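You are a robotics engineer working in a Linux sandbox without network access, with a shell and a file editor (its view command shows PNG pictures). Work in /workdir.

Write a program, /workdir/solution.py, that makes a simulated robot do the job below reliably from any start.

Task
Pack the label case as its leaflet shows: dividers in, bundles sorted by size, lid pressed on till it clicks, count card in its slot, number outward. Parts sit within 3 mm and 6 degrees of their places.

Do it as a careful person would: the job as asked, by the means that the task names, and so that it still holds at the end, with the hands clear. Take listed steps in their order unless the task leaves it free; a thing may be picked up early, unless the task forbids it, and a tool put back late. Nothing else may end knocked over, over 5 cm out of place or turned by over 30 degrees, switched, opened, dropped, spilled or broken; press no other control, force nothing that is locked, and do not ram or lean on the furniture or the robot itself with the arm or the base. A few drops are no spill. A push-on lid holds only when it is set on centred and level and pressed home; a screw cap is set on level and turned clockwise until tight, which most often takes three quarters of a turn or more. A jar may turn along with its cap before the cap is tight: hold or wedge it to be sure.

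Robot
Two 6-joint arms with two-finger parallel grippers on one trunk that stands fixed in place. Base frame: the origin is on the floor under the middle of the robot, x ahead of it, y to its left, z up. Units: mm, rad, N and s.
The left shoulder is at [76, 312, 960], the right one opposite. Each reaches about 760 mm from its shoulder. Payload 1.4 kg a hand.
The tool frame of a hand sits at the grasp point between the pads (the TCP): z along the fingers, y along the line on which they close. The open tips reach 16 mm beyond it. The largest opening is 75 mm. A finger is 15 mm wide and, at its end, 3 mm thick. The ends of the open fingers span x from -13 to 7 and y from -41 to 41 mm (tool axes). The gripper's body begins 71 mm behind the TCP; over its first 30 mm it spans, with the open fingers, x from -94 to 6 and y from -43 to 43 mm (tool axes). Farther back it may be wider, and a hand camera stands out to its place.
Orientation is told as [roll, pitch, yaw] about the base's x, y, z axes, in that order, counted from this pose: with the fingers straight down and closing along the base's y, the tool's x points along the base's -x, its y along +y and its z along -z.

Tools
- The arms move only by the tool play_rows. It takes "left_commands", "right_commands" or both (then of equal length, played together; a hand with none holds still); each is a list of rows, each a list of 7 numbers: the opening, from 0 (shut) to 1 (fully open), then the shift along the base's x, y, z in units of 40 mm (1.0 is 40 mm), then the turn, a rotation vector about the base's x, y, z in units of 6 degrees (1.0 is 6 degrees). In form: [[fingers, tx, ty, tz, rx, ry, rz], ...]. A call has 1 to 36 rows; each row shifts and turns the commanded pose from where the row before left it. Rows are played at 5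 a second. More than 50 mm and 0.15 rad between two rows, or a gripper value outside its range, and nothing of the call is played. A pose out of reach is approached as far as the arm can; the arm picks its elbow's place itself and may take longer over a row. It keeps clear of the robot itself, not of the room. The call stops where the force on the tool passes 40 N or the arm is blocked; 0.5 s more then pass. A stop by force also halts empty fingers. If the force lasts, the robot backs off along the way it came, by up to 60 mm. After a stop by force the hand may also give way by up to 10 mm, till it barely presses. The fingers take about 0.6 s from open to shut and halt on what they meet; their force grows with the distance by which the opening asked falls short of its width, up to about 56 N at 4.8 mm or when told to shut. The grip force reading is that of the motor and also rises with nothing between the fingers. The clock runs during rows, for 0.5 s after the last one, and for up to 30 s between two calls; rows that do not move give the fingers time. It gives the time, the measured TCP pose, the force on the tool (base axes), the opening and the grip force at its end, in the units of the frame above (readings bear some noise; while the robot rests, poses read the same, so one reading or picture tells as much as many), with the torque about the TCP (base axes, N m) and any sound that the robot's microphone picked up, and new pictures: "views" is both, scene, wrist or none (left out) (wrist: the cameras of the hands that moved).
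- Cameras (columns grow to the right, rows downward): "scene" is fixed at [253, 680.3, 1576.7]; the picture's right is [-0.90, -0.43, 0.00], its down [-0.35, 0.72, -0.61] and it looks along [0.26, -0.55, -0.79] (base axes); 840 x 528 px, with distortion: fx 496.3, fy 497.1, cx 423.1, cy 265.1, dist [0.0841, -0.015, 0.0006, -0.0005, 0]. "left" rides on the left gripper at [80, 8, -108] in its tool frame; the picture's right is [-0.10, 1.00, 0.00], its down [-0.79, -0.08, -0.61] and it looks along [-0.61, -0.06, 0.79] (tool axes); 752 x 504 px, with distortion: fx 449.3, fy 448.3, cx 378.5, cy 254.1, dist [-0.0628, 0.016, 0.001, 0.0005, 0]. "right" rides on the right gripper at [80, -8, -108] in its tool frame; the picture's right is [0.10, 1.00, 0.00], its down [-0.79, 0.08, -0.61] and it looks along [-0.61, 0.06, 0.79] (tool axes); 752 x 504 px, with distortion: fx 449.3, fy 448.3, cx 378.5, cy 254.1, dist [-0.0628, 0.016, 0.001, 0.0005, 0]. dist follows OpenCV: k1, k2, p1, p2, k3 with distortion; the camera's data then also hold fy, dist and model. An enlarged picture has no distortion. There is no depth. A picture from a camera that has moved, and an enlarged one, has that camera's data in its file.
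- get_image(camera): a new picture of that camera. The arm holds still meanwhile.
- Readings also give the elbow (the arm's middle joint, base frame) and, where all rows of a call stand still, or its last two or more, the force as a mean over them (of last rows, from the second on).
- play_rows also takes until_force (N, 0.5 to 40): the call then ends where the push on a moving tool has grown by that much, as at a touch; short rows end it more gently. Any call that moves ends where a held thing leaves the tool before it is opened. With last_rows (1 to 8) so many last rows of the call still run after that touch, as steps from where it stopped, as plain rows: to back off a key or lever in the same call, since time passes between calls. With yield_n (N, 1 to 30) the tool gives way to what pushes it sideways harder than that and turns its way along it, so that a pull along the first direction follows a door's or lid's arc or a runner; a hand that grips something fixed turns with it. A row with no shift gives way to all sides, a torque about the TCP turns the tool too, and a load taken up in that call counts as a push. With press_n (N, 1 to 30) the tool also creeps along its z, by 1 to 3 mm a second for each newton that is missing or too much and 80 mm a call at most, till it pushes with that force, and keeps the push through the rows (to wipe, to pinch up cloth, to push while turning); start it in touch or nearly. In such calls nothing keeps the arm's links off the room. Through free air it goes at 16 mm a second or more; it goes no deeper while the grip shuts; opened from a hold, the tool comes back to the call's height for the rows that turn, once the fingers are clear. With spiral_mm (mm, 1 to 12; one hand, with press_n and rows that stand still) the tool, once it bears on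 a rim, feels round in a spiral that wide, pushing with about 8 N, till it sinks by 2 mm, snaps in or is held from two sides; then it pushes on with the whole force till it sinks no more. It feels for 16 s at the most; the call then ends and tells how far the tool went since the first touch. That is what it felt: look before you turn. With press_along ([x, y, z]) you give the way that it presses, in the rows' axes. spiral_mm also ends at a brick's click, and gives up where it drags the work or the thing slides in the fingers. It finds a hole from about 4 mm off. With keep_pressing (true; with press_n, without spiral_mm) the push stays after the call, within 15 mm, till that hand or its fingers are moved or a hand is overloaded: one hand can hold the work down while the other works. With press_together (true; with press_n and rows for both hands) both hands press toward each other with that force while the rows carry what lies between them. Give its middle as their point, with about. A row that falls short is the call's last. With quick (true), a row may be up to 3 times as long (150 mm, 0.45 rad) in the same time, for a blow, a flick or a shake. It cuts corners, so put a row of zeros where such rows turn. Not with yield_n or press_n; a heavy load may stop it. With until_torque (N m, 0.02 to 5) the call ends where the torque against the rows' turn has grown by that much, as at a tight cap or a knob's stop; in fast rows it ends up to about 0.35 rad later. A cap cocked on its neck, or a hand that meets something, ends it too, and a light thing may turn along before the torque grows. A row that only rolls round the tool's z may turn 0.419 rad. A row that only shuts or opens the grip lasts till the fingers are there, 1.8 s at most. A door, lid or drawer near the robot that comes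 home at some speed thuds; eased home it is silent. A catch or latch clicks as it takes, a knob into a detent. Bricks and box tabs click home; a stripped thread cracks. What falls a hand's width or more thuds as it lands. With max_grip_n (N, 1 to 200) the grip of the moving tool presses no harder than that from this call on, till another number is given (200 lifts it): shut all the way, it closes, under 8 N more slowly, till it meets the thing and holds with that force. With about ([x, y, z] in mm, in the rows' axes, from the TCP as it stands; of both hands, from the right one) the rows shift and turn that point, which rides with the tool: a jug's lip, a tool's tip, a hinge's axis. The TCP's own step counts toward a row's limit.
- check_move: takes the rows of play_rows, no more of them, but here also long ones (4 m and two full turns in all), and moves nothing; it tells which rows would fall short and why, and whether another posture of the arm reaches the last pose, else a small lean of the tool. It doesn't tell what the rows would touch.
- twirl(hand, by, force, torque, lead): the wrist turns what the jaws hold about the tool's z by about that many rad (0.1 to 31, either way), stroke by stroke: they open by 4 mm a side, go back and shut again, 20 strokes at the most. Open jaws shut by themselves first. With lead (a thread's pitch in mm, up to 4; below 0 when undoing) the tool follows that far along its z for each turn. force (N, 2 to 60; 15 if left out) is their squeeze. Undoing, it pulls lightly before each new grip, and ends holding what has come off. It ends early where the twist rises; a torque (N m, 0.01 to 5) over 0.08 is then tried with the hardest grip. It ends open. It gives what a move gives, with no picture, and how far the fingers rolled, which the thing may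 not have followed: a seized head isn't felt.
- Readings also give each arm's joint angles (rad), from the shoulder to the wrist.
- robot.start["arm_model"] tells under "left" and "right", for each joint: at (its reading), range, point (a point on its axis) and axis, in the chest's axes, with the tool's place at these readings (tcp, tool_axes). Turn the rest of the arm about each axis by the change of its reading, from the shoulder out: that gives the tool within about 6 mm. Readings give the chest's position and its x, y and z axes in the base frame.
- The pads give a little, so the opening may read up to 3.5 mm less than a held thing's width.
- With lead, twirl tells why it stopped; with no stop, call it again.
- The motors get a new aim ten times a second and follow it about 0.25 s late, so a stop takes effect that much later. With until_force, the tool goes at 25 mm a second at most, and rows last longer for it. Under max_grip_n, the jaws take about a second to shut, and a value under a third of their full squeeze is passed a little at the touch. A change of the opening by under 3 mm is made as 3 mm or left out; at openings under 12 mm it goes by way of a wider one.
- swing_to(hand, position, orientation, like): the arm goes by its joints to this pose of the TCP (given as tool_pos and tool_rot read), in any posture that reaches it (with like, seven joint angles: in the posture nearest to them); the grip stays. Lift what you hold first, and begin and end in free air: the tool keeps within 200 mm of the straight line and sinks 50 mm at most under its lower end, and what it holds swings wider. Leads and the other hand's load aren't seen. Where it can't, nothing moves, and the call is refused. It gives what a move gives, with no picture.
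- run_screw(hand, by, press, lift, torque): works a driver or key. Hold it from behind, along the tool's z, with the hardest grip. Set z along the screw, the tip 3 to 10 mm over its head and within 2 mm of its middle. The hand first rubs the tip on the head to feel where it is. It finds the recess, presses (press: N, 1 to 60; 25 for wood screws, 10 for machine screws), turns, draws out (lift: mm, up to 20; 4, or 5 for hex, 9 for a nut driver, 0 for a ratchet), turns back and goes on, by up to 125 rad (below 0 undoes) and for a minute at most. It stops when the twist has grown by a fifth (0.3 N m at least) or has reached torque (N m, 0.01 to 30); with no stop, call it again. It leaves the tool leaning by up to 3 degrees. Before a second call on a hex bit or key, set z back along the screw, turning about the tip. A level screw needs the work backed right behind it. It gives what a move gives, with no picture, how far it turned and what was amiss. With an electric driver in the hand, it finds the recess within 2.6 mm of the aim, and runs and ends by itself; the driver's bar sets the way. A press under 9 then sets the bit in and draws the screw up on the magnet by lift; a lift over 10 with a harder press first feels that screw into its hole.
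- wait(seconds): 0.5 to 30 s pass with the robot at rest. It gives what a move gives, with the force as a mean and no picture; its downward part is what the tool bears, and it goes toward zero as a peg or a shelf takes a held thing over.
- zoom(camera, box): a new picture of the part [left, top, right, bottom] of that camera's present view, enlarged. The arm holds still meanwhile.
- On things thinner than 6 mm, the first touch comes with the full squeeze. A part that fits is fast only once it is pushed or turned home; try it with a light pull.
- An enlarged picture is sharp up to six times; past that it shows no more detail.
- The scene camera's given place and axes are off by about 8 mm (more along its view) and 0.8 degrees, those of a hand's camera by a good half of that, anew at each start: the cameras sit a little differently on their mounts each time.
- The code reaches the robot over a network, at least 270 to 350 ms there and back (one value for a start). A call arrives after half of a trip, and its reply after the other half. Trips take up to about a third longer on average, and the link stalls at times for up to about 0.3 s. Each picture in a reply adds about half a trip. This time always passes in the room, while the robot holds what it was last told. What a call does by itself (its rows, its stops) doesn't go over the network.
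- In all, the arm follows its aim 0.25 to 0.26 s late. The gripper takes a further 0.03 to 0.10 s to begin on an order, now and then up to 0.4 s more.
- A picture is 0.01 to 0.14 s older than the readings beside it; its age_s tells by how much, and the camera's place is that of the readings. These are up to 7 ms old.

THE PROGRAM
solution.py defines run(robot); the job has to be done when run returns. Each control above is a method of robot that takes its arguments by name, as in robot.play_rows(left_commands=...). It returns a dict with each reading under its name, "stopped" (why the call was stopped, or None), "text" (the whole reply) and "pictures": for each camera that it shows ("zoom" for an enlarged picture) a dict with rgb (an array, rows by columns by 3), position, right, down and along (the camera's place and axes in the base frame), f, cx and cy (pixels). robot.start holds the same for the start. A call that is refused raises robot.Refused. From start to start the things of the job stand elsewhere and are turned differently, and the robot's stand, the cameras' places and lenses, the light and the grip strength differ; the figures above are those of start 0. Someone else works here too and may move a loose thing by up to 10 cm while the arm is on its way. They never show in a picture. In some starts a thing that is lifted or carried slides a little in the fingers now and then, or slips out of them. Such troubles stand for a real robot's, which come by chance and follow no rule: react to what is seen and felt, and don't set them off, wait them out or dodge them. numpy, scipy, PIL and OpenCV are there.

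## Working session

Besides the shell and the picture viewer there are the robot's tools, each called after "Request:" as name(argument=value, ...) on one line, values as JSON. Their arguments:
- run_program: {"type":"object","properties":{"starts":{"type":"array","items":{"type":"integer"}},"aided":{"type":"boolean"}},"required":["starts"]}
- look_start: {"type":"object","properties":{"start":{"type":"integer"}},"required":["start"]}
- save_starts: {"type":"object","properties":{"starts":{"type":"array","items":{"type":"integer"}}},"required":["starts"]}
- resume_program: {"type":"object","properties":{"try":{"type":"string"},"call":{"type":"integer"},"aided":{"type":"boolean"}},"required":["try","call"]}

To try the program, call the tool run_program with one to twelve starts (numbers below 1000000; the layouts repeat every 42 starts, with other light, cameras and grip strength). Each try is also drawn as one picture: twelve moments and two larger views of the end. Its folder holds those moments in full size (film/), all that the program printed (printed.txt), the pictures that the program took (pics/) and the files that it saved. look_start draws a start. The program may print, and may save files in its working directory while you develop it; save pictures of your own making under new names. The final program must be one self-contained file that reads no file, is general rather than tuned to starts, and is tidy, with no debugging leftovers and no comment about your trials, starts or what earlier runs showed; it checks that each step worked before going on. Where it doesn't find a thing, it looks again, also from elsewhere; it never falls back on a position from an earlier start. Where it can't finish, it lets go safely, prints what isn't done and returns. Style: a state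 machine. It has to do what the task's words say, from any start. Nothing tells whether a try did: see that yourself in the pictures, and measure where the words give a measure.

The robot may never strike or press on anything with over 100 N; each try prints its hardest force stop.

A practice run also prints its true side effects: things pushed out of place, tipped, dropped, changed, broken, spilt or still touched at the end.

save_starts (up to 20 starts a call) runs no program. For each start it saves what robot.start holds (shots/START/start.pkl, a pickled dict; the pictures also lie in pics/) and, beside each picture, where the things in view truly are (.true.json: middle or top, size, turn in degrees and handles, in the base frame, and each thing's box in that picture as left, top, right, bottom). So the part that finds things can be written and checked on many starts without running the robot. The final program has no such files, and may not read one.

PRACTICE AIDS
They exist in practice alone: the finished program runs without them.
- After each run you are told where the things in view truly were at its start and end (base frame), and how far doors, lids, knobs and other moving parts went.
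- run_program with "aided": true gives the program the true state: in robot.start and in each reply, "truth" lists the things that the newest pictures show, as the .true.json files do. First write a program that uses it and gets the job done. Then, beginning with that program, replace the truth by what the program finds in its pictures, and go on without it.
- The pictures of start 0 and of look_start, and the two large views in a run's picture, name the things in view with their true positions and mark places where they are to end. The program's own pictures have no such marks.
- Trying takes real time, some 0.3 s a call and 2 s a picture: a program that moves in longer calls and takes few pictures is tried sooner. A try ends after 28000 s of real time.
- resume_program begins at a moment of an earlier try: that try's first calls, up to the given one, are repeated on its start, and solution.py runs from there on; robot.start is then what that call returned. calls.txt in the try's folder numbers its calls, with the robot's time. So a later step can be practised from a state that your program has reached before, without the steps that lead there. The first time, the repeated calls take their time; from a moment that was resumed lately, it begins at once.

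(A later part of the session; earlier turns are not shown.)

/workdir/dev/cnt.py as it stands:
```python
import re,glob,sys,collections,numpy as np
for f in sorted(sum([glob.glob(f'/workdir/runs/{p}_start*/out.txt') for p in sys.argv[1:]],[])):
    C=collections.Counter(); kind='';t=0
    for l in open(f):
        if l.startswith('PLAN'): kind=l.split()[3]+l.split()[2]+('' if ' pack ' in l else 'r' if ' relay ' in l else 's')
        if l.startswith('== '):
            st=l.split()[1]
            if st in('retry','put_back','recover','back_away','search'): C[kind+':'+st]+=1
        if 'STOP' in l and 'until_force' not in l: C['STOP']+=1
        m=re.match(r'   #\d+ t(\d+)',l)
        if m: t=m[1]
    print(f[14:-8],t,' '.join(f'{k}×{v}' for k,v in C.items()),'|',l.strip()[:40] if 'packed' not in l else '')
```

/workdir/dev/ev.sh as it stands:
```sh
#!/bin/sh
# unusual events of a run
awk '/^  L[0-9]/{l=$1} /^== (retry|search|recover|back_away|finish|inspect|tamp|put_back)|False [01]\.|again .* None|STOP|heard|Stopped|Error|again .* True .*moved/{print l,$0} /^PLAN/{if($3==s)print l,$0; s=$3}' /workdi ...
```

Request:
run_program(starts=[89,96,109,87,88,90,92,93,94,97,98,105], aided=true)

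```text
start 89: the program ran to its end; ended at 741 s after 481 calls; force stops 0; side effects: none; picture: runs/024_start89/film.png
truly, at the start (base frame, mm): divider middle [700.0, 345.0, 753.0], turned 0.0 degrees; divider middle [645.0, 345.0, 753.0], turned 0.0 degrees; xxl label bundle middle [446.0, 384.0, 752.0], turned -52.0 degrees; xxxl label bundle middle [442.0, 262.0, 752.0], turned 94.0 degrees; xl label bundle middle [458.0, 205.0, 752.0], turned -85.0 degrees; xxxl label bundle middle [444.0, 142.0, 752.0], turned -177.0 degrees; xxxl label bundle middle [452.0, -5.0, 752.0], turned -83.0 degrees; xxl label bundle middle [428.0, -92.0, 752.0], turned 102.0 degrees; xl label bundle middle [480.0, -206.0, 752.0], turned -122.0 degrees; xxxl label bundle middle [510.0, -119.0, 752.0], turned 119.0 degrees; xxl label bundle middle [643.0, -141.0, 752.0], turned 92.0 degrees; count card middle [590.0, 345.0, 760.0], turned -90.0 degrees; case lid middle [550.0, 100.0, 764.0], turned -90.0 degrees; l label bundle middle [458.0, 65.0, 752.0], turned -94.0 degrees; spare label bundle middle [485.0, -278.0, 742.0], turned -84.0 degrees; thread reel middle [565.0, -280.0, 757.0], turned 90.0 degrees
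truly, at the end (base frame, mm): divider middle [669.0, 184.0, 757.0], turned -89.0 degrees; divider middle [670.0, 87.0, 757.0], turned -89.0 degrees; xxl label bundle middle [669.0, 137.0, 756.0], turned -90.0 degrees; xxxl label bundle middle [671.0, 68.0, 756.0], turned 91.0 degrees; xl label bundle middle [668.0, 204.0, 756.0], turned -90.0 degrees; xxxl label bundle middle [671.0, 40.0, 756.0], turned -89.0 degrees; xxxl label bundle middle [672.0, 11.0, 756.0], turned -89.0 degrees; xxl label bundle middle [669.0, 165.0, 756.0], turned 91.0 degrees; xl label bundle middle [668.0, 232.0, 756.0], turned -89.0 degrees; xxxl label bundle middle [673.0, -17.0, 756.0], turned 91.0 degrees; xxl label bundle middle [670.0, 108.0, 756.0], turned 90.0 degrees; count card middle [623.0, -10.0, 764.0], turned -89.0 degrees; case lid middle [671.0, 107.0, 773.0], turned -89.0 degrees; small square tray middle [520.0, -390.0, 741.0], turned -90.0 degrees; spare label bundle middle [485.0, -278.0, 742.0], turned -84.0 degrees; thread reel middle [565.0, -280.0, 757.0], turned 90.0 degrees
The case is packed. [1, 2, 1, 1, 1, 1, 2, 1, 1, 1, 1, 1, 1]

start 96: the program ran to its end; ended at 854 s after 526 calls; force stops 0; side effects: none; picture: runs/024_start96/film.png
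truly, at the start (base frame, mm): divider middle [700.0, 295.0, 753.0], turned 0.0 degrees; divider middle [645.0, 295.0, 753.0], turned 0.0 degrees; xxl label bundle middle [438.0, 330.0, 752.0], turned -44.0 degrees; xxxl label bundle middle [482.0, 222.0, 752.0], turned -77.0 degrees; xl label bundle middle [422.0, 157.0, 752.0], turned 127.0 degrees; xxxl label bundle middle [452.0, 85.0, 752.0], turned -95.0 degrees; xxxl label bundle middle [414.0, -54.0, 751.0], turned -68.0 degrees; xxl label bundle middle [395.0, -106.0, 744.0], turned -26.0 degrees; xl label bundle middle [434.0, -182.0, 752.0], turned -118.0 degrees; xxxl label bundle middle [536.0, -208.0, 752.0], turned 2.0 degrees; xxl label bundle middle [626.0, -183.0, 752.0], turned 146.0 degrees; count card middle [590.0, 295.0, 760.0], turned -90.0 degrees; case lid middle [558.0, 97.0, 764.0], turned 92.0 degrees; l label bundle middle [458.0, 15.0, 752.0], turned -94.0 degrees; spare label bundle middle [485.0, -328.0, 742.0], turned -84.0 degrees; green work board middle [585.0, 50.0, 740.0], turned -90.0 degrees
truly, at the end (base frame, mm): divider middle [670.0, 126.0, 757.0], turned -90.0 degrees; divider middle [671.0, 30.0, 757.0], turned -90.0 degrees; xxl label bundle middle [670.0, 107.0, 756.0], turned -90.0 degrees; xxxl label bundle middle [671.0, 10.0, 756.0], turned -90.0 degrees; xl label bundle middle [670.0, 146.0, 756.0], turned 90.0 degrees; xxxl label bundle middle [671.0, -19.0, 756.0], turned -90.0 degrees; xxxl label bundle middle [671.0, -75.0, 756.0], turned -89.0 degrees; xxl label bundle middle [670.0, 50.0, 756.0], turned -90.0 degrees; xl label bundle middle [670.0, 174.0, 756.0], turned -90.0 degrees; xxxl label bundle middle [671.0, -47.0, 756.0], turned 90.0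 degrees; xxl label bundle middle [670.0, 78.0, 756.0], turned 90.0 degrees; count card middle [622.0, -68.0, 764.0], turned -90.0 degrees; case lid middle [671.0, 50.0, 773.0], turned 90.0 degrees; small square tray middle [520.0, -440.0, 741.0], turned -90.0 degrees; spare label bundle middle [485.0, -328.0, 742.0], turned -84.0 degrees
The case is packed. [1, 2, 1, 1, 1, 2, 3, 1, 1, 1, 1, 1, 1]

start 109: the program ran to its end; ended at 836 s after 527 calls; force stops 0; side effects: none; picture: runs/024_start109/film.png
truly, at the start (base frame, mm): divider middle [650.0, 195.0, 753.0], turned 0.0 degrees; divider middle [595.0, 195.0, 753.0], turned 0.0 degrees; xxl label bundle middle [350.0, 215.0, 746.0], turned 163.0 degrees; xxxl label bundle middle [402.0, 125.0, 752.0], turned -83.0 degrees; xl label bundle middle [408.0, 55.0, 752.0], turned -85.0 degrees; xxxl label bundle middle [389.0, -21.0, 752.0], turned 138.0 degrees; xxxl label bundle middle [422.0, -150.0, 752.0], turned 70.0 degrees; xxl label bundle middle [372.0, -234.0, 752.0], turned 158.0 degrees; xl label bundle middle [467.0, -393.0, 744.0], turned 100.0 degrees; xxxl label bundle middle [480.0, -276.0, 752.0], turned 109.0 degrees; xxl label bundle middle [579.0, -301.0, 752.0], turned -70.0 degrees; count card middle [540.0, 195.0, 760.0], turned -90.0 degrees; case lid middle [500.0, -50.0, 764.0], turned -90.0 degrees; l label bundle middle [408.0, -85.0, 752.0], turned -94.0 degrees; green work board middle [535.0, -50.0, 740.0], turned -90.0 degrees; spare label bundle middle [435.0, -428.0, 742.0], turned -84.0 degrees
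truly, at the end (base frame, mm): divider middle [624.0, 31.0, 757.0], turned -89.0 degrees; divider middle [626.0, -66.0, 757.0], turned 91.0 degrees; xxl label bundle middle [625.0, 11.0, 756.0], turned 91.0 degrees; xxxl label bundle middle [627.0, -142.0, 756.0], turned -89.0 degrees; xl label bundle middle [625.0, 50.0, 756.0], turned -90.0 degrees; xxxl label bundle middle [626.0, -86.0, 756.0], turned 91.0 degrees; xxxl label bundle middle [626.0, -172.0, 756.0], turned 91.0 degrees; xxl label bundle middle [625.0, -17.0, 756.0], turned 91.0 degrees; xl label bundle middle [622.0, 78.0, 756.0], turned 91.0 degrees; xxxl label bundle middle [625.0, -114.0, 756.0], turned 91.0 degrees; xxl label bundle middle [625.0, -47.0, 756.0], turned -89.0 degrees; count card middle [576.0, -162.0, 764.0], turned -90.0 degrees; case lid middle [625.0, -46.0, 773.0], turned -90.0 degrees; spare label bundle middle [435.0, -428.0, 742.0], turned -84.0 degrees; small square tray middle [470.0, -540.0, 741.0], turned -90.0 degrees; thread reel middle [515.0, -430.0, 757.0], turned 90.0 degrees
The case is packed. [1, 2, 1, 4, 1, 1, 1, 1, 1, 1, 1, 1, 1]

start 87: the program ran to its end; ended at 689 s after 459 calls; force stops 0; side effects: none; picture: runs/024_start87/film.png
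truly, at the start (base frame, mm): divider middle [650.0, 295.0, 753.0], turned 0.0 degrees; divider middle [595.0, 295.0, 753.0], turned 0.0 degrees; xxl label bundle middle [440.0, 295.0, 752.0], turned -92.0 degrees; xxxl label bundle middle [402.0, 225.0, 752.0], turned -83.0 degrees; xl label bundle middle [408.0, 155.0, 752.0], turned -85.0 degrees; xxxl label bundle middle [415.0, 101.0, 752.0], turned -70.0 degrees; xxxl label bundle middle [393.0, -95.0, 752.0], turned 158.0 degrees; xxl label bundle middle [431.0, -166.0, 752.0], turned -92.0 degrees; xl label bundle middle [371.0, -239.0, 752.0], turned -19.0 degrees; xxxl label bundle middle [513.0, -202.0, 752.0], turned 83.0 degrees; xxl label bundle middle [588.0, -185.0, 752.0], turned 35.0 degrees; count card middle [540.0, 295.0, 760.0], turned -90.0 degrees; case lid middle [500.0, 50.0, 764.0], turned -90.0 degrees; l label bundle middle [408.0, 15.0, 752.0], turned -94.0 degrees; green work board middle [535.0, 50.0, 740.0], turned -90.0 degrees; spare label bundle middle [435.0, -328.0, 742.0], turned -84.0 degrees
truly, at the end (base frame, mm): divider middle [626.0, 126.0, 757.0], turned -90.0 degrees; divider middle [625.0, 29.0, 757.0], turned -90.0 degrees; xxl label bundle middle [625.0, 106.0, 756.0], turned -90.0 degrees; xxxl label bundle middle [625.0, 10.0, 756.0], turned -90.0 degrees; xl label bundle middle [626.0, 145.0, 756.0], turned -90.0 degrees; xxxl label bundle middle [624.0, -76.0, 756.0], turned -90.0 degrees; xxxl label bundle middle [625.0, -19.0, 756.0], turned 90.0 degrees; xxl label bundle middle [625.0, 78.0, 756.0], turned -90.0 degrees; xl label bundle middle [626.0, 174.0, 756.0], turned 90.0 degrees; xxxl label bundle middle [624.0, -47.0, 756.0], turned 90.0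 degrees; xxl label bundle middle [625.0, 49.0, 756.0], turned 90.0 degrees; count card middle [573.0, -67.0, 764.0], turned -90.0 degrees; case lid middle [625.0, 50.0, 773.0], turned -90.0 degrees; small square tray middle [470.0, -440.0, 741.0], turned -90.0 degrees; spare label bundle middle [435.0, -328.0, 742.0], turned -84.0 degrees; thread reel middle [515.0, -330.0, 757.0], turned 90.0 degrees
The case is packed. [1, 1, 1, 2, 1, 1, 2, 1, 1, 1, 1, 1, 1]

start 88: the program ran to its end; ended at 601 s after 400 calls; force stops 0; side effects: none; picture: runs/024_start88/film.png
truly, at the start (base frame, mm): divider middle [550.0, 295.0, 753.0], turned 0.0 degrees; divider middle [495.0, 295.0, 753.0], turned 0.0 degrees; xxl label bundle middle [325.0, 348.0, 752.0], turned 28.0 degrees; xxxl label bundle middle [376.0, 244.0, 752.0], turned -70.0 degrees; xl label bundle middle [274.0, 140.0, 752.0], turned -168.0 degrees; xxxl label bundle middle [314.0, 70.0, 752.0], turned 173.0 degrees; xxxl label bundle middle [314.0, -63.0, 752.0], turned 155.0 degrees; xxl label bundle middle [283.0, -151.0, 752.0], turned -131.0 degrees; xl label bundle middle [351.0, -194.0, 752.0], turned -178.0 degrees; xxxl label bundle middle [405.0, -185.0, 752.0], turned -85.0 degrees; xxl label bundle middle [465.0, -180.0, 752.0], turned -90.0 degrees; count card middle [440.0, 295.0, 760.0], turned -90.0 degrees; case lid middle [400.0, 50.0, 764.0], turned -90.0 degrees; l label bundle middle [308.0, 15.0, 752.0], turned -94.0 degrees; green work board middle [435.0, 50.0, 740.0], turned -90.0 degrees; label case middle [513.0, 50.0, 748.0], turned -90.0 degrees
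truly, at the end (base frame, mm): divider middle [528.0, 127.0, 757.0], turned -90.0 degrees; divider middle [527.0, 30.0, 757.0], turned -90.0 degrees; xxl label bundle middle [527.0, 79.0, 756.0], turned -90.0 degrees; xxxl label bundle middle [527.0, -76.0, 756.0], turned -90.0 degrees; xl label bundle middle [528.0, 146.0, 756.0], turned -90.0 degrees; xxxl label bundle middle [527.0, -18.0, 756.0], turned 90.0 degrees; xxxl label bundle middle [528.0, 10.0, 756.0], turned -90.0 degrees; xxl label bundle middle [527.0, 107.0, 756.0], turned -90.0 degrees; xl label bundle middle [527.0, 175.0, 756.0], turned -90.0 degrees; xxxl label bundle middle [527.0, -47.0, 756.0], turned -90.0 degrees; xxl label bundle middle [527.0, 50.0, 756.0], turned -90.0 degrees; count card middle [477.0, -66.0, 764.0], turned -90.0 degrees; case lid middle [528.0, 50.0, 773.0], turned -90.0 degrees; small square tray middle [370.0, -440.0, 741.0], turned -90.0 degrees; spare label bundle middle [335.0, -328.0, 742.0], turned -84.0 degrees; thread reel middle [415.0, -330.0, 757.0], turned 90.0 degrees
The case is packed. [1, 1, 1, 1, 1, 1, 1, 1, 1, 1, 1, 1, 1]

start 90: the program ran to its end; ended at 808 s after 540 calls; force stops 5, the hardest at 40 N; side effects: none; picture: runs/024_start90/film.png
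truly, at the start (base frame, mm): divider middle [600.0, 295.0, 753.0], turned 0.0 degrees; divider middle [545.0, 295.0, 753.0], turned 0.0 degrees; xxl label bundle middle [434.0, 363.0, 752.0], turned -148.0 degrees; xxxl label bundle middle [352.0, 225.0, 752.0], turned -83.0 degrees; xl label bundle middle [304.0, 169.0, 748.0], turned 30.0 degrees; xxxl label bundle middle [375.0, 90.0, 752.0], turned -129.0 degrees; xxxl label bundle middle [332.0, -47.0, 752.0], turned 57.0 degrees; xxl label bundle middle [419.0, -139.0, 752.0], turned -95.0 degrees; xl label bundle middle [321.0, -194.0, 752.0], turned 145.0 degrees; xxxl label bundle middle [487.0, -192.0, 752.0], turned 174.0 degrees; xxl label bundle middle [556.0, -206.0, 752.0], turned -144.0 degrees; count card middle [490.0, 295.0, 760.0], turned -90.0 degrees; case lid middle [450.0, 50.0, 764.0], turned -90.0 degrees; l label bundle middle [358.0, 15.0, 752.0], turned -94.0 degrees; green work board middle [485.0, 50.0, 740.0], turned -90.0 degrees; spare label bundle middle [385.0, -328.0, 742.0], turned -84.0 degrees
truly, at the end (base frame, mm): divider middle [578.0, 127.0, 757.0], turned -90.0 degrees; divider middle [578.0, 30.0, 757.0], turned -90.0 degrees; xxl label bundle middle [578.0, 51.0, 756.0], turned 91.0 degrees; xxxl label bundle middle [579.0, 11.0, 756.0], turned -90.0 degrees; xl label bundle middle [579.0, 146.0, 756.0], turned 90.0 degrees; xxxl label bundle middle [576.0, -46.0, 756.0], turned 89.0 degrees; xxxl label bundle middle [577.0, -17.0, 756.0], turned 90.0 degrees; xxl label bundle middle [577.0, 108.0, 756.0], turned -90.0 degrees; xl label bundle middle [577.0, 175.0, 756.0], turned -91.0 degrees; xxxl label bundle middle [576.0, -74.0, 756.0], turned 90.0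 degrees; xxl label bundle middle [577.0, 79.0, 756.0], turned -90.0 degrees; count card middle [527.0, -65.0, 764.0], turned -90.0 degrees; case lid middle [578.0, 50.0, 773.0], turned -90.0 degrees; small square tray middle [420.0, -440.0, 741.0], turned -90.0 degrees; spare label bundle middle [385.0, -328.0, 742.0], turned -84.0 degrees; thread reel middle [465.0, -330.0, 757.0], turned 90.0 degrees
The case is packed. [1, 1, 2, 1, 1, 2, 3, 1, 1, 1, 1, 1, 1]

start 92: the program ran to its end; ended at 766 s after 503 calls; force stops 0; side effects: none; picture: runs/024_start92/film.png
truly, at the start (base frame, mm): divider middle [650.0, 295.0, 753.0], turned 0.0 degrees; divider middle [595.0, 295.0, 753.0], turned 0.0 degrees; xxl label bundle middle [477.0, 318.0, 752.0], turned 57.0 degrees; xxxl label bundle middle [459.0, 235.0, 752.0], turned -51.0 degrees; xl label bundle middle [401.0, 179.0, 752.0], turned 11.0 degrees; xxxl label bundle middle [372.0, 90.0, 752.0], turned 166.0 degrees; xxxl label bundle middle [402.0, -55.0, 752.0], turned -83.0 degrees; xxl label bundle middle [405.0, -108.0, 752.0], turned 75.0 degrees; xl label bundle middle [425.0, -243.0, 752.0], turned -28.0 degrees; xxxl label bundle middle [497.0, -161.0, 752.0], turned 90.0 degrees; xxl label bundle middle [628.0, -230.0, 752.0], turned 77.0 degrees; count card middle [540.0, 295.0, 760.0], turned -90.0 degrees; case lid middle [500.0, 50.0, 764.0], turned -90.0 degrees; l label bundle middle [408.0, 15.0, 752.0], turned -94.0 degrees; spare label bundle middle [435.0, -328.0, 742.0], turned -84.0 degrees; green work board middle [535.0, 50.0, 740.0], turned -90.0 degrees
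truly, at the end (base frame, mm): divider middle [627.0, 126.0, 757.0], turned -90.0 degrees; divider middle [627.0, 30.0, 757.0], turned -90.0 degrees; xxl label bundle middle [626.0, 108.0, 756.0], turned 90.0 degrees; xxxl label bundle middle [624.0, -75.0, 756.0], turned -90.0 degrees; xl label bundle middle [627.0, 146.0, 756.0], turned 89.0 degrees; xxxl label bundle middle [626.0, -19.0, 756.0], turned 90.0 degrees; xxxl label bundle middle [625.0, 10.0, 756.0], turned -90.0 degrees; xxl label bundle middle [626.0, 80.0, 756.0], turned 90.0 degrees; xl label bundle middle [628.0, 175.0, 756.0], turned -90.0 degrees; xxxl label bundle middle [624.0, -47.0, 756.0], turned 90.0 degrees; xxl label bundle middle [626.0, 51.0, 756.0], turned 90.0 degrees; count card middle [575.0, -66.0, 764.0], turned -90.0 degrees; case lid middle [626.0, 50.0, 773.0], turned -90.0 degrees; small square tray middle [470.0, -440.0, 741.0], turned -90.0 degrees; spare label bundle middle [435.0, -328.0, 742.0], turned -84.0 degrees; thread reel middle [515.0, -330.0, 757.0], turned 90.0 degrees
The case is packed. [1, 1, 1, 2, 1, 1, 2, 1, 1, 1, 1, 1, 1]

start 93: the program ran to its end; ended at 681 s after 416 calls; force stops 0; side effects: none; picture: runs/024_start93/film.png
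truly, at the start (base frame, mm): divider middle [550.0, 295.0, 753.0], turned 0.0 degrees; divider middle [495.0, 295.0, 753.0], turned 0.0 degrees; xxl label bundle middle [352.0, 343.0, 752.0], turned -140.0 degrees; xxxl label bundle middle [302.0, 225.0, 752.0], turned -83.0 degrees; xl label bundle middle [318.0, 160.0, 752.0], turned 120.0 degrees; xxxl label bundle middle [302.0, 85.0, 752.0], turned -95.0 degrees; xxxl label bundle middle [293.0, -59.0, 752.0], turned 91.0 degrees; xxl label bundle middle [259.0, -124.0, 749.0], turned -93.0 degrees; xl label bundle middle [282.0, -194.0, 752.0], turned -166.0 degrees; xxxl label bundle middle [391.0, -158.0, 752.0], turned -131.0 degrees; xxl label bundle middle [472.0, -217.0, 752.0], turned -62.0 degrees; count card middle [440.0, 295.0, 760.0], turned -90.0 degrees; case lid middle [404.0, 105.0, 764.0], turned 97.0 degrees; l label bundle middle [308.0, 15.0, 752.0], turned -94.0 degrees; green work board middle [435.0, 50.0, 740.0], turned -90.0 degrees; label case middle [513.0, 50.0, 748.0], turned -90.0 degrees
truly, at the end (base frame, mm): divider middle [527.0, 126.0, 757.0], turned -90.0 degrees; divider middle [528.0, 29.0, 757.0], turned -90.0 degrees; xxl label bundle middle [527.0, 106.0, 756.0], turned -89.0 degrees; xxxl label bundle middle [527.0, -76.0, 756.0], turned -90.0 degrees; xl label bundle middle [526.0, 146.0, 756.0], turned 90.0 degrees; xxxl label bundle middle [527.0, -18.0, 756.0], turned -90.0 degrees; xxxl label bundle middle [526.0, -47.0, 756.0], turned 90.0 degrees; xxl label bundle middle [528.0, 78.0, 756.0], turned 90.0 degrees; xl label bundle middle [526.0, 175.0, 756.0], turned -90.0 degrees; xxxl label bundle middle [526.0, 10.0, 756.0], turned -90.0 degrees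; xxl label bundle middle [528.0, 50.0, 756.0], turned -89.0 degrees; count card middle [475.0, -66.0, 764.0], turned -90.0 degrees; case lid middle [527.0, 50.0, 773.0], turned 90.0 degrees; small square tray middle [370.0, -440.0, 741.0], turned -90.0 degrees; spare label bundle middle [335.0, -328.0, 742.0], turned -84.0 degrees; thread reel middle [415.0, -330.0, 757.0], turned 90.0 degrees
The case is packed. [1, 1, 1, 1, 1, 1, 1, 1, 2, 1, 1, 1, 1]

start 94: the program ran to its end; ended at 879 s after 517 calls; force stops 0; side effects: none; picture: runs/024_start94/film.png
truly, at the start (base frame, mm): divider middle [550.0, 195.0, 753.0], turned 0.0 degrees; divider middle [495.0, 195.0, 753.0], turned 0.0 degrees; xxl label bundle middle [293.0, 218.0, 752.0], turned 129.0 degrees; xxxl label bundle middle [360.0, 139.0, 752.0], turned -125.0 degrees; xl label bundle middle [259.0, 33.0, 749.0], turned -84.0 degrees; xxxl label bundle middle [302.0, -15.0, 752.0], turned -95.0 degrees; xxxl label bundle middle [322.0, -142.0, 752.0], turned -158.0 degrees; xxl label bundle middle [297.0, -263.0, 752.0], turned -106.0 degrees; xl label bundle middle [306.0, -320.0, 752.0], turned -9.0 degrees; xxxl label bundle middle [405.0, -285.0, 752.0], turned -85.0 degrees; xxl label bundle middle [494.0, -316.0, 752.0], turned 78.0 degrees; count card middle [440.0, 195.0, 760.0], turned -90.0 degrees; case lid middle [400.0, -50.0, 764.0], turned -90.0 degrees; l label bundle middle [308.0, -85.0, 752.0], turned -94.0 degrees; green work board middle [435.0, -50.0, 740.0], turned -90.0 degrees; label case middle [513.0, -50.0, 748.0], turned -90.0 degrees
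truly, at the end (base frame, mm): divider middle [527.0, 28.0, 757.0], turned 90.0 degrees; divider middle [528.0, -70.0, 757.0], turned 90.0 degrees; xxl label bundle middle [528.0, 8.0, 756.0], turned 90.0 degrees; xxxl label bundle middle [527.0, -174.0, 756.0], turned 90.0 degrees; xl label bundle middle [527.0, 75.0, 756.0], turned -90.0 degrees; xxxl label bundle middle [527.0, -146.0, 756.0], turned -90.0 degrees; xxxl label bundle middle [527.0, -89.0, 756.0], turned 90.0 degrees; xxl label bundle middle [527.0, -49.0, 756.0], turned -91.0 degrees; xl label bundle middle [527.0, 47.0, 756.0], turned 90.0 degrees; xxxl label bundle middle [527.0, -118.0, 756.0], turned -90.0 degrees; xxl label bundle middle [528.0, -20.0, 756.0], turned 90.0 degrees; count card middle [478.0, -166.0, 764.0], turned -90.0 degrees; case lid middle [528.0, -49.0, 773.0], turned -90.0 degrees; small square tray middle [370.0, -540.0, 741.0], turned -90.0 degrees; spare label bundle middle [335.0, -428.0, 742.0], turned -84.0 degrees; thread reel middle [415.0, -430.0, 757.0], turned 90.0 degrees
The case is packed. [1, 1, 1, 6, 1, 1, 1, 1, 1, 1, 1, 2, 1]

start 97: the program ran to its end; ended at 687 s after 426 calls; force stops 0; side effects: none; picture: runs/024_start97/film.png
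truly, at the start (base frame, mm): divider middle [550.0, 245.0, 753.0], turned 0.0 degrees; divider middle [495.0, 245.0, 753.0], turned 0.0 degrees; xxl label bundle middle [381.0, 211.0, 752.0], turned 22.0 degrees; xxxl label bundle middle [278.0, 163.0, 752.0], turned -33.0 degrees; xl label bundle middle [258.0, 89.0, 749.0], turned 82.0 degrees; xxxl label bundle middle [302.0, 35.0, 752.0], turned -95.0 degrees; xxxl label bundle middle [302.0, -105.0, 752.0], turned -83.0 degrees; xxl label bundle middle [279.0, -192.0, 752.0], turned -23.0 degrees; xl label bundle middle [328.0, -301.0, 752.0], turned 158.0 degrees; xxxl label bundle middle [420.0, -229.0, 752.0], turned 103.0 degrees; xxl label bundle middle [459.0, -294.0, 752.0], turned 20.0 degrees; count card middle [440.0, 245.0, 760.0], turned -90.0 degrees; case lid middle [400.0, 0.0, 764.0], turned -90.0 degrees; l label bundle middle [308.0, -35.0, 752.0], turned -94.0 degrees; green work board middle [435.0, 0.0, 740.0], turned -90.0 degrees; label case middle [513.0, 0.0, 748.0], turned -90.0 degrees
truly, at the end (base frame, mm): divider middle [527.0, 78.0, 757.0], turned -90.0 degrees; divider middle [527.0, -19.0, 757.0], turned 90.0 degrees; xxl label bundle middle [528.0, 58.0, 756.0], turned 90.0 degrees; xxxl label bundle middle [526.0, -67.0, 756.0], turned -90.0 degrees; xl label bundle middle [526.0, 98.0, 756.0], turned -90.0 degrees; xxxl label bundle middle [525.0, -123.0, 756.0], turned -90.0 degrees; xxxl label bundle middle [525.0, -95.0, 756.0], turned -90.0 degrees; xxl label bundle middle [527.0, 30.0, 756.0], turned 90.0 degrees; xl label bundle middle [528.0, 126.0, 756.0], turned 89.0 degrees; xxxl label bundle middle [526.0, -38.0, 756.0], turned 90.0 degrees; xxl label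 bundle middle [527.0, 1.0, 756.0], turned 90.0 degrees; count card middle [475.0, -115.0, 764.0], turned -90.0 degrees; case lid middle [527.0, 1.0, 773.0], turned -90.0 degrees; small square tray middle [370.0, -490.0, 741.0], turned -90.0 degrees; spare label bundle middle [335.0, -378.0, 742.0], turned -84.0 degrees; thread reel middle [415.0, -380.0, 757.0], turned 90.0 degrees
The case is packed. [1, 1, 1, 2, 1, 1, 1, 1, 1, 1, 1, 1, 1]

start 98: the program ran to its end; ended at 654 s after 443 calls; force stops 0; side effects: none; picture: runs/024_start98/film.png
truly, at the start (base frame, mm): divider middle [500.0, 295.0, 753.0], turned 0.0 degrees; divider middle [445.0, 295.0, 753.0], turned 0.0 degrees; xxl label bundle middle [327.0, 353.0, 752.0], turned 122.0 degrees; xxxl label bundle middle [312.0, 237.0, 752.0], turned -169.0 degrees; xl label bundle middle [258.0, 155.0, 752.0], turned -85.0 degrees; xxxl label bundle middle [252.0, 85.0, 752.0], turned -95.0 degrees; xxxl label bundle middle [252.0, -55.0, 752.0], turned -83.0 degrees; xxl label bundle middle [307.0, -134.0, 752.0], turned -59.0 degrees; xl label bundle middle [329.0, -256.0, 752.0], turned -6.0 degrees; xxxl label bundle middle [384.0, -159.0, 752.0], turned -166.0 degrees; xxl label bundle middle [417.0, -228.0, 752.0], turned 126.0 degrees; count card middle [390.0, 295.0, 760.0], turned -90.0 degrees; case lid middle [350.0, 50.0, 764.0], turned -90.0 degrees; l label bundle middle [258.0, 15.0, 752.0], turned -94.0 degrees; green work board middle [385.0, 50.0, 740.0], turned -90.0 degrees; label case middle [463.0, 50.0, 748.0], turned -90.0 degrees
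truly, at the end (base frame, mm): divider middle [476.0, 127.0, 757.0], turned -90.0 degrees; divider middle [477.0, 30.0, 757.0], turned -90.0 degrees; xxl label bundle middle [477.0, 78.0, 756.0], turned 90.0 degrees; xxxl label bundle middle [477.0, 10.0, 756.0], turned -90.0 degrees; xl label bundle middle [476.0, 146.0, 756.0], turned -90.0 degrees; xxxl label bundle middle [476.0, -47.0, 756.0], turned -90.0 degrees; xxxl label bundle middle [476.0, -75.0, 756.0], turned -90.0 degrees; xxl label bundle middle [477.0, 107.0, 756.0], turned 90.0 degrees; xl label bundle middle [476.0, 175.0, 756.0], turned 90.0 degrees; xxxl label bundle middle [476.0, -19.0, 756.0], turned 90.0 degrees; xxl label bundle middle [476.0, 50.0, 756.0], turned 90.0 degrees; count card middle [426.0, -66.0, 764.0], turned -90.0 degrees; case lid middle [477.0, 50.0, 773.0], turned -90.0 degrees; small square tray middle [320.0, -440.0, 741.0], turned -90.0 degrees; thread reel middle [365.0, -330.0, 757.0], turned 90.0 degrees; spare label bundle middle [285.0, -328.0, 742.0], turned -84.0 degrees
The case is packed. [1, 1, 1, 1, 1, 1, 2, 1, 1, 1, 1, 1, 1]

start 105: the program ran to its end; ended at 644 s after 426 calls; force stops 0; side effects: none; picture: runs/024_start105/film.png
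truly, at the start (base frame, mm): divider middle [600.0, 345.0, 753.0], turned 0.0 degrees; divider middle [545.0, 345.0, 753.0], turned 0.0 degrees; xxl label bundle middle [415.0, 374.0, 752.0], turned -113.0 degrees; xxxl label bundle middle [432.0, 302.0, 752.0], turned 135.0 degrees; xl label bundle middle [347.0, 259.0, 752.0], turned 66.0 degrees; xxxl label bundle middle [295.0, 144.0, 744.0], turned -15.0 degrees; xxxl label bundle middle [331.0, 11.0, 752.0], turned 61.0 degrees; xxl label bundle middle [376.0, -79.0, 752.0], turned -152.0 degrees; xl label bundle middle [301.0, -202.0, 747.0], turned 18.0 degrees; xxxl label bundle middle [464.0, -154.0, 752.0], turned 145.0 degrees; xxl label bundle middle [507.0, -95.0, 752.0], turned -98.0 degrees; count card middle [490.0, 345.0, 760.0], turned -90.0 degrees; case lid middle [450.0, 100.0, 764.0], turned -90.0 degrees; l label bundle middle [358.0, 65.0, 752.0], turned -94.0 degrees; spare label bundle middle [385.0, -278.0, 742.0], turned -84.0 degrees; green work board middle [485.0, 100.0, 740.0], turned -90.0 degrees
truly, at the end (base frame, mm): divider middle [578.0, 177.0, 757.0], turned -90.0 degrees; divider middle [579.0, 80.0, 757.0], turned -90.0 degrees; xxl label bundle middle [577.0, 157.0, 756.0], turned -90.0 degrees; xxxl label bundle middle [577.0, 61.0, 756.0], turned 90.0 degrees; xl label bundle middle [577.0, 196.0, 756.0], turned 90.0 degrees; xxxl label bundle middle [578.0, -26.0, 756.0], turned -90.0 degrees; xxxl label bundle middle [577.0, 32.0, 756.0], turned 90.0 degrees; xxl label bundle middle [577.0, 129.0, 756.0], turned -90.0 degrees; xl label bundle middle [577.0, 225.0, 756.0], turned 90.0 degrees; xxxl label bundle middle [578.0, 2.0, 756.0], turned 90.0 degrees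; xxl label bundle middle [579.0, 100.0, 756.0], turned -90.0 degrees; count card middle [528.0, -17.0, 764.0], turned -90.0 degrees; case lid middle [578.0, 100.0, 773.0], turned -90.0 degrees; small square tray middle [420.0, -390.0, 741.0], turned -90.0 degrees; spare label bundle middle [385.0, -278.0, 742.0], turned -84.0 degrees; thread reel middle [465.0, -280.0, 757.0], turned 90.0 degrees
The case is packed. [1, 1, 1, 1, 1, 1, 1, 1, 1, 1, 2, 2, 1]
```

```bash
cd /workdir/dev && cp -r src src_bak6 && cp packer.py good_024.py && ls ../runs/024_start90 ../runs/024_start90/film && python cnt.py 024 && sh ev.sh 024_start90 170 && sh ev.sh 024_start94 130 && sh ev.sh 024_start109 130 && sh ev.sh 024_start105 130
```

```text
../runs/024_start90:
calls.txt
film
film.png
log.pkl
out.txt
pics
printed.txt
solution.py

../runs/024_start90/film:
00_0s.png
01_38s.png
02_66s.png
03_100s.png
04_140s.png
05_198s.png
06_251s.png
07_350s.png
08_481s.png
09_627s.png
10_695s.png
11_808s.png
024_start105 643 lid11:search×1 | 
024_start109 836 divider1:back_away×1 xl3:search×1 card12:retry×2 | 
024_start87 689  | 
024_start88 601  | 
024_start89 740  | 
024_start90 807 STOP×5 xxl5:retry×1 xxl5:put_back×1 xxl6:retry×2 xxl6:put_back×1 card12:retry×2 | 
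024_start92 766 xxl6:retry×8 xxl6:put_back×1 | 
024_start93 680 xxxl8:put_back×1 xxxl8:retry×8 | 
024_start94 879 xl3:back_away×2 xl3r:retry×16 xl3r:put_back×2 STOP×1 xl3:recover×1 xl3:search×1 xxxl10:search×1 | 
024_start96 854  | 
024_start97 686  | 
024_start98 653 xxl6:search×1 lid11:retry×4 | 
L7 PLAN step 0 divider at [-33 245 13] left w 2 gap 7 pack cost 1 grip [0 -24 0] skew 0
L22 PLAN step 2 xl at [-273 119 9] left w 27 gap 7 pack cost 2 grip [0 -15 0] skew 0
L60 #179 t273 l n2 g0 d [3 -0 3] w 27 32  STOP  2 (left hand): the force on the tool passed its limit at 40 N (the readings are from after the stop); the commanded pose i
L62 #183 t279 l n3 g0 d [7 -3 -0] w 27 32  STOP  3 (left hand): the force on the tool passed its limit at 40 N (the readings are from after the stop); the commanded pose 
L64 == retry #186 
L64 #187 t283 l n3 g0 d [-3 0 14] w 27 32  STOP  3 (left hand): the force on the tool passed its limit at 40 N (the readings are from after the stop); the commanded pose 
L64 == put_back #187 
L64 #188 t285 l n34 g0 d [-144 310 6] w 27 32  STOP  5 (left hand): the force on the tool passed its limit at 40 N (the readings are from after the stop); the commanded p
L68 PLAN step 5 xxl at [-22 -256 12] right w 27 gap 7 pack cost 3 grip [0 -48 180] skew 0
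L85 == retry #250 
L85 #251 t386 l n5 g0 d [4 -1 24] w 27 31  STOP  2 (left hand): the force on the tool passed its limit at 40 N (the readings are from after the stop); the commanded pose 
L86 == retry #253 
L86 == put_back #254 
L91 PLAN step 6 xxl at [-146 309 12] left w 27 gap 7 relay cost 6 grip [0 0 180] skew 0
L96 PLAN step 6 xxl at [-167 251 12] left w 27 gap 7 pack cost 2 grip [0 -33 0] skew 0
L146 == inspect #428 
L156 #459 t682 l n15 g0 d [0 0 0] w 55 53  {'press_n': 26, 'press_along': [0, 0, -1]} EXTRA {'heard': 'snap', 'stops so far': '5, the hardest at 40 N'}
L159 PLAN step 12 card at [-88 245 20] left w 2 gap 7 pack cost 0 grip [0 -6 180] skew 0
L161 == retry #485 
L166 == retry #500 
L175 == inspect #537 
L176 == finish #539 
L7 PLAN step 0 divider at [-33 245 13] left w 2 gap 7 pack cost 3 grip [0 -27 180] skew 0
L30 == back_away #105 
L31 again lid False 0.12/219 at [-127 0 12] [0 0 0] ERR [-20 52 0]
L31 PLAN step 3 xl at [-268 83 9] left w 27 gap 7 pack cost 4 grip [0 -27 0] skew 6
L32 == back_away #115 
L33 PLAN step 3 xl at [-268 83 9] left w 27 gap 7 relay cost 5 grip [0 21 180] skew 0
L35 == retry #127 
L36 == retry #131 
L37 == retry #135 
L38 == retry #139 
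L39 == retry #143 
L40 == retry #147 
L41 == retry #151 
L42 == retry #155 
L42 == put_back #156 
L46 PLAN step 3 xl at [-268 85 9] left w 27 gap 7 relay cost 5 grip [0 18 180] skew 0
L48 == retry #177 
L49 == retry #181 
L50 == retry #185 
L51 == retry #189 
L52 == retry #193 
L53 == retry #197 
L54 == retry #201 
L55 == retry #205 
L55 == put_back #206 
L59 PLAN step 3 xl at [-268 86 10] left w 27 gap 7 pack cost 5 grip [0 -36 0] skew 11
L60 #225 t436 l n36 g0 d [267 43 22] w 4 0  STOP  5 (left hand): the held thing left the tool; the commanded pose is now the measu
L60 == recover #225 
L60 == search #226 
L61 PLAN step 3 xl at [-248 81 12] left w 27 gap 7 pack cost 1 grip [0 -12 0] skew 0
L133 == inspect #446 
L134 == search #448 
L148 #488 t824 r n15 g0 d [0 0 0] w 55 49  {'press_n': 26, 'press_along': [0, 0, -1]} EXTRA {'heard': 'snap'}
L154 == inspect #514 
L155 == finish #516 
L8 PLAN step 0 lid at [-128 1 12] right w 56 gap 7 slide cost -28 grip [0 -12 0] skew 0
L10 PLAN step 0 case at [-1 -1 0] left w 3 gap 7 slide cost 5 grip [0 -33 0] skew 0
L12 PLAN step 0 divider at [-33 245 13] left w 2 gap 7 pack cost 4 grip [0 -27 180] skew 6
L21 == back_away #82 
L22 PLAN step 1 divider at [22 245 13] left w 46 gap 7 pack cost 7 grip [0 -36 -90] skew 0
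L48 PLAN step 3 xl at [-210 -271 14] right w 44 gap 7 relay cost 6 grip [0 -60 -90] skew 0
L53 PLAN step 3 xl at [-170 251 12] left w 27 gap 7 pack cost 1 grip [0 -18 180] skew 0
L54 again xl False 0.00/146 at [-170 251 11] [-0 0 120] ERR [-43 -35 -0 ]
L54 == search #191 
L55 PLAN step 3 xl at [-128 287 12] left w 27 gap 7 pack cost 2 grip [0 -15 180] skew 0
L132 == inspect #416 
L142 #449 t696 l n15 g0 d [0 0 0] w 55 59  {'press_n': 26, 'press_along': [0, 0, -1]} EXTRA {'heard': 'snap'}
L145 PLAN step 12 card at [-88 245 20] left w 2 gap 7 pack cost 1 grip [0 27 0] skew 0
L150 == retry #483 
L152 == retry #488 
L160 == inspect #524 
L161 == finish #526 
L8 PLAN step 0 divider at [-33 245 13] left w 2 gap 7 pack cost 0 grip [0 -18 0] skew 0
L109 PLAN step 10 xxxl at [-154 -208 12] right w 27 gap 7 pack cost 1 grip [0 -33 180] skew 0
L117 == inspect #350 
L119 again lid False 0.00/255 at [72 -78 12] [-0 0 -0] ERR [200 -78 0]
L119 == search #355 
L121 again cloth False 0.00/37 at [-9 -6 17] [90 0 -180] moved [0 0 0] [0 0 0] 
L121 PLAN step 11 lid at [-128 -0 12] left w 56 gap 7 pack cost 0 grip [0 -18 0] skew 0
L129 #388 t584 l n15 g0 d [0 0 0] w 55 56  {'press_n': 26, 'press_along': [0, 0, -1]} EXTRA {'heard': 'snap'}
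L139 == inspect #423 
L140 == finish #425 
```

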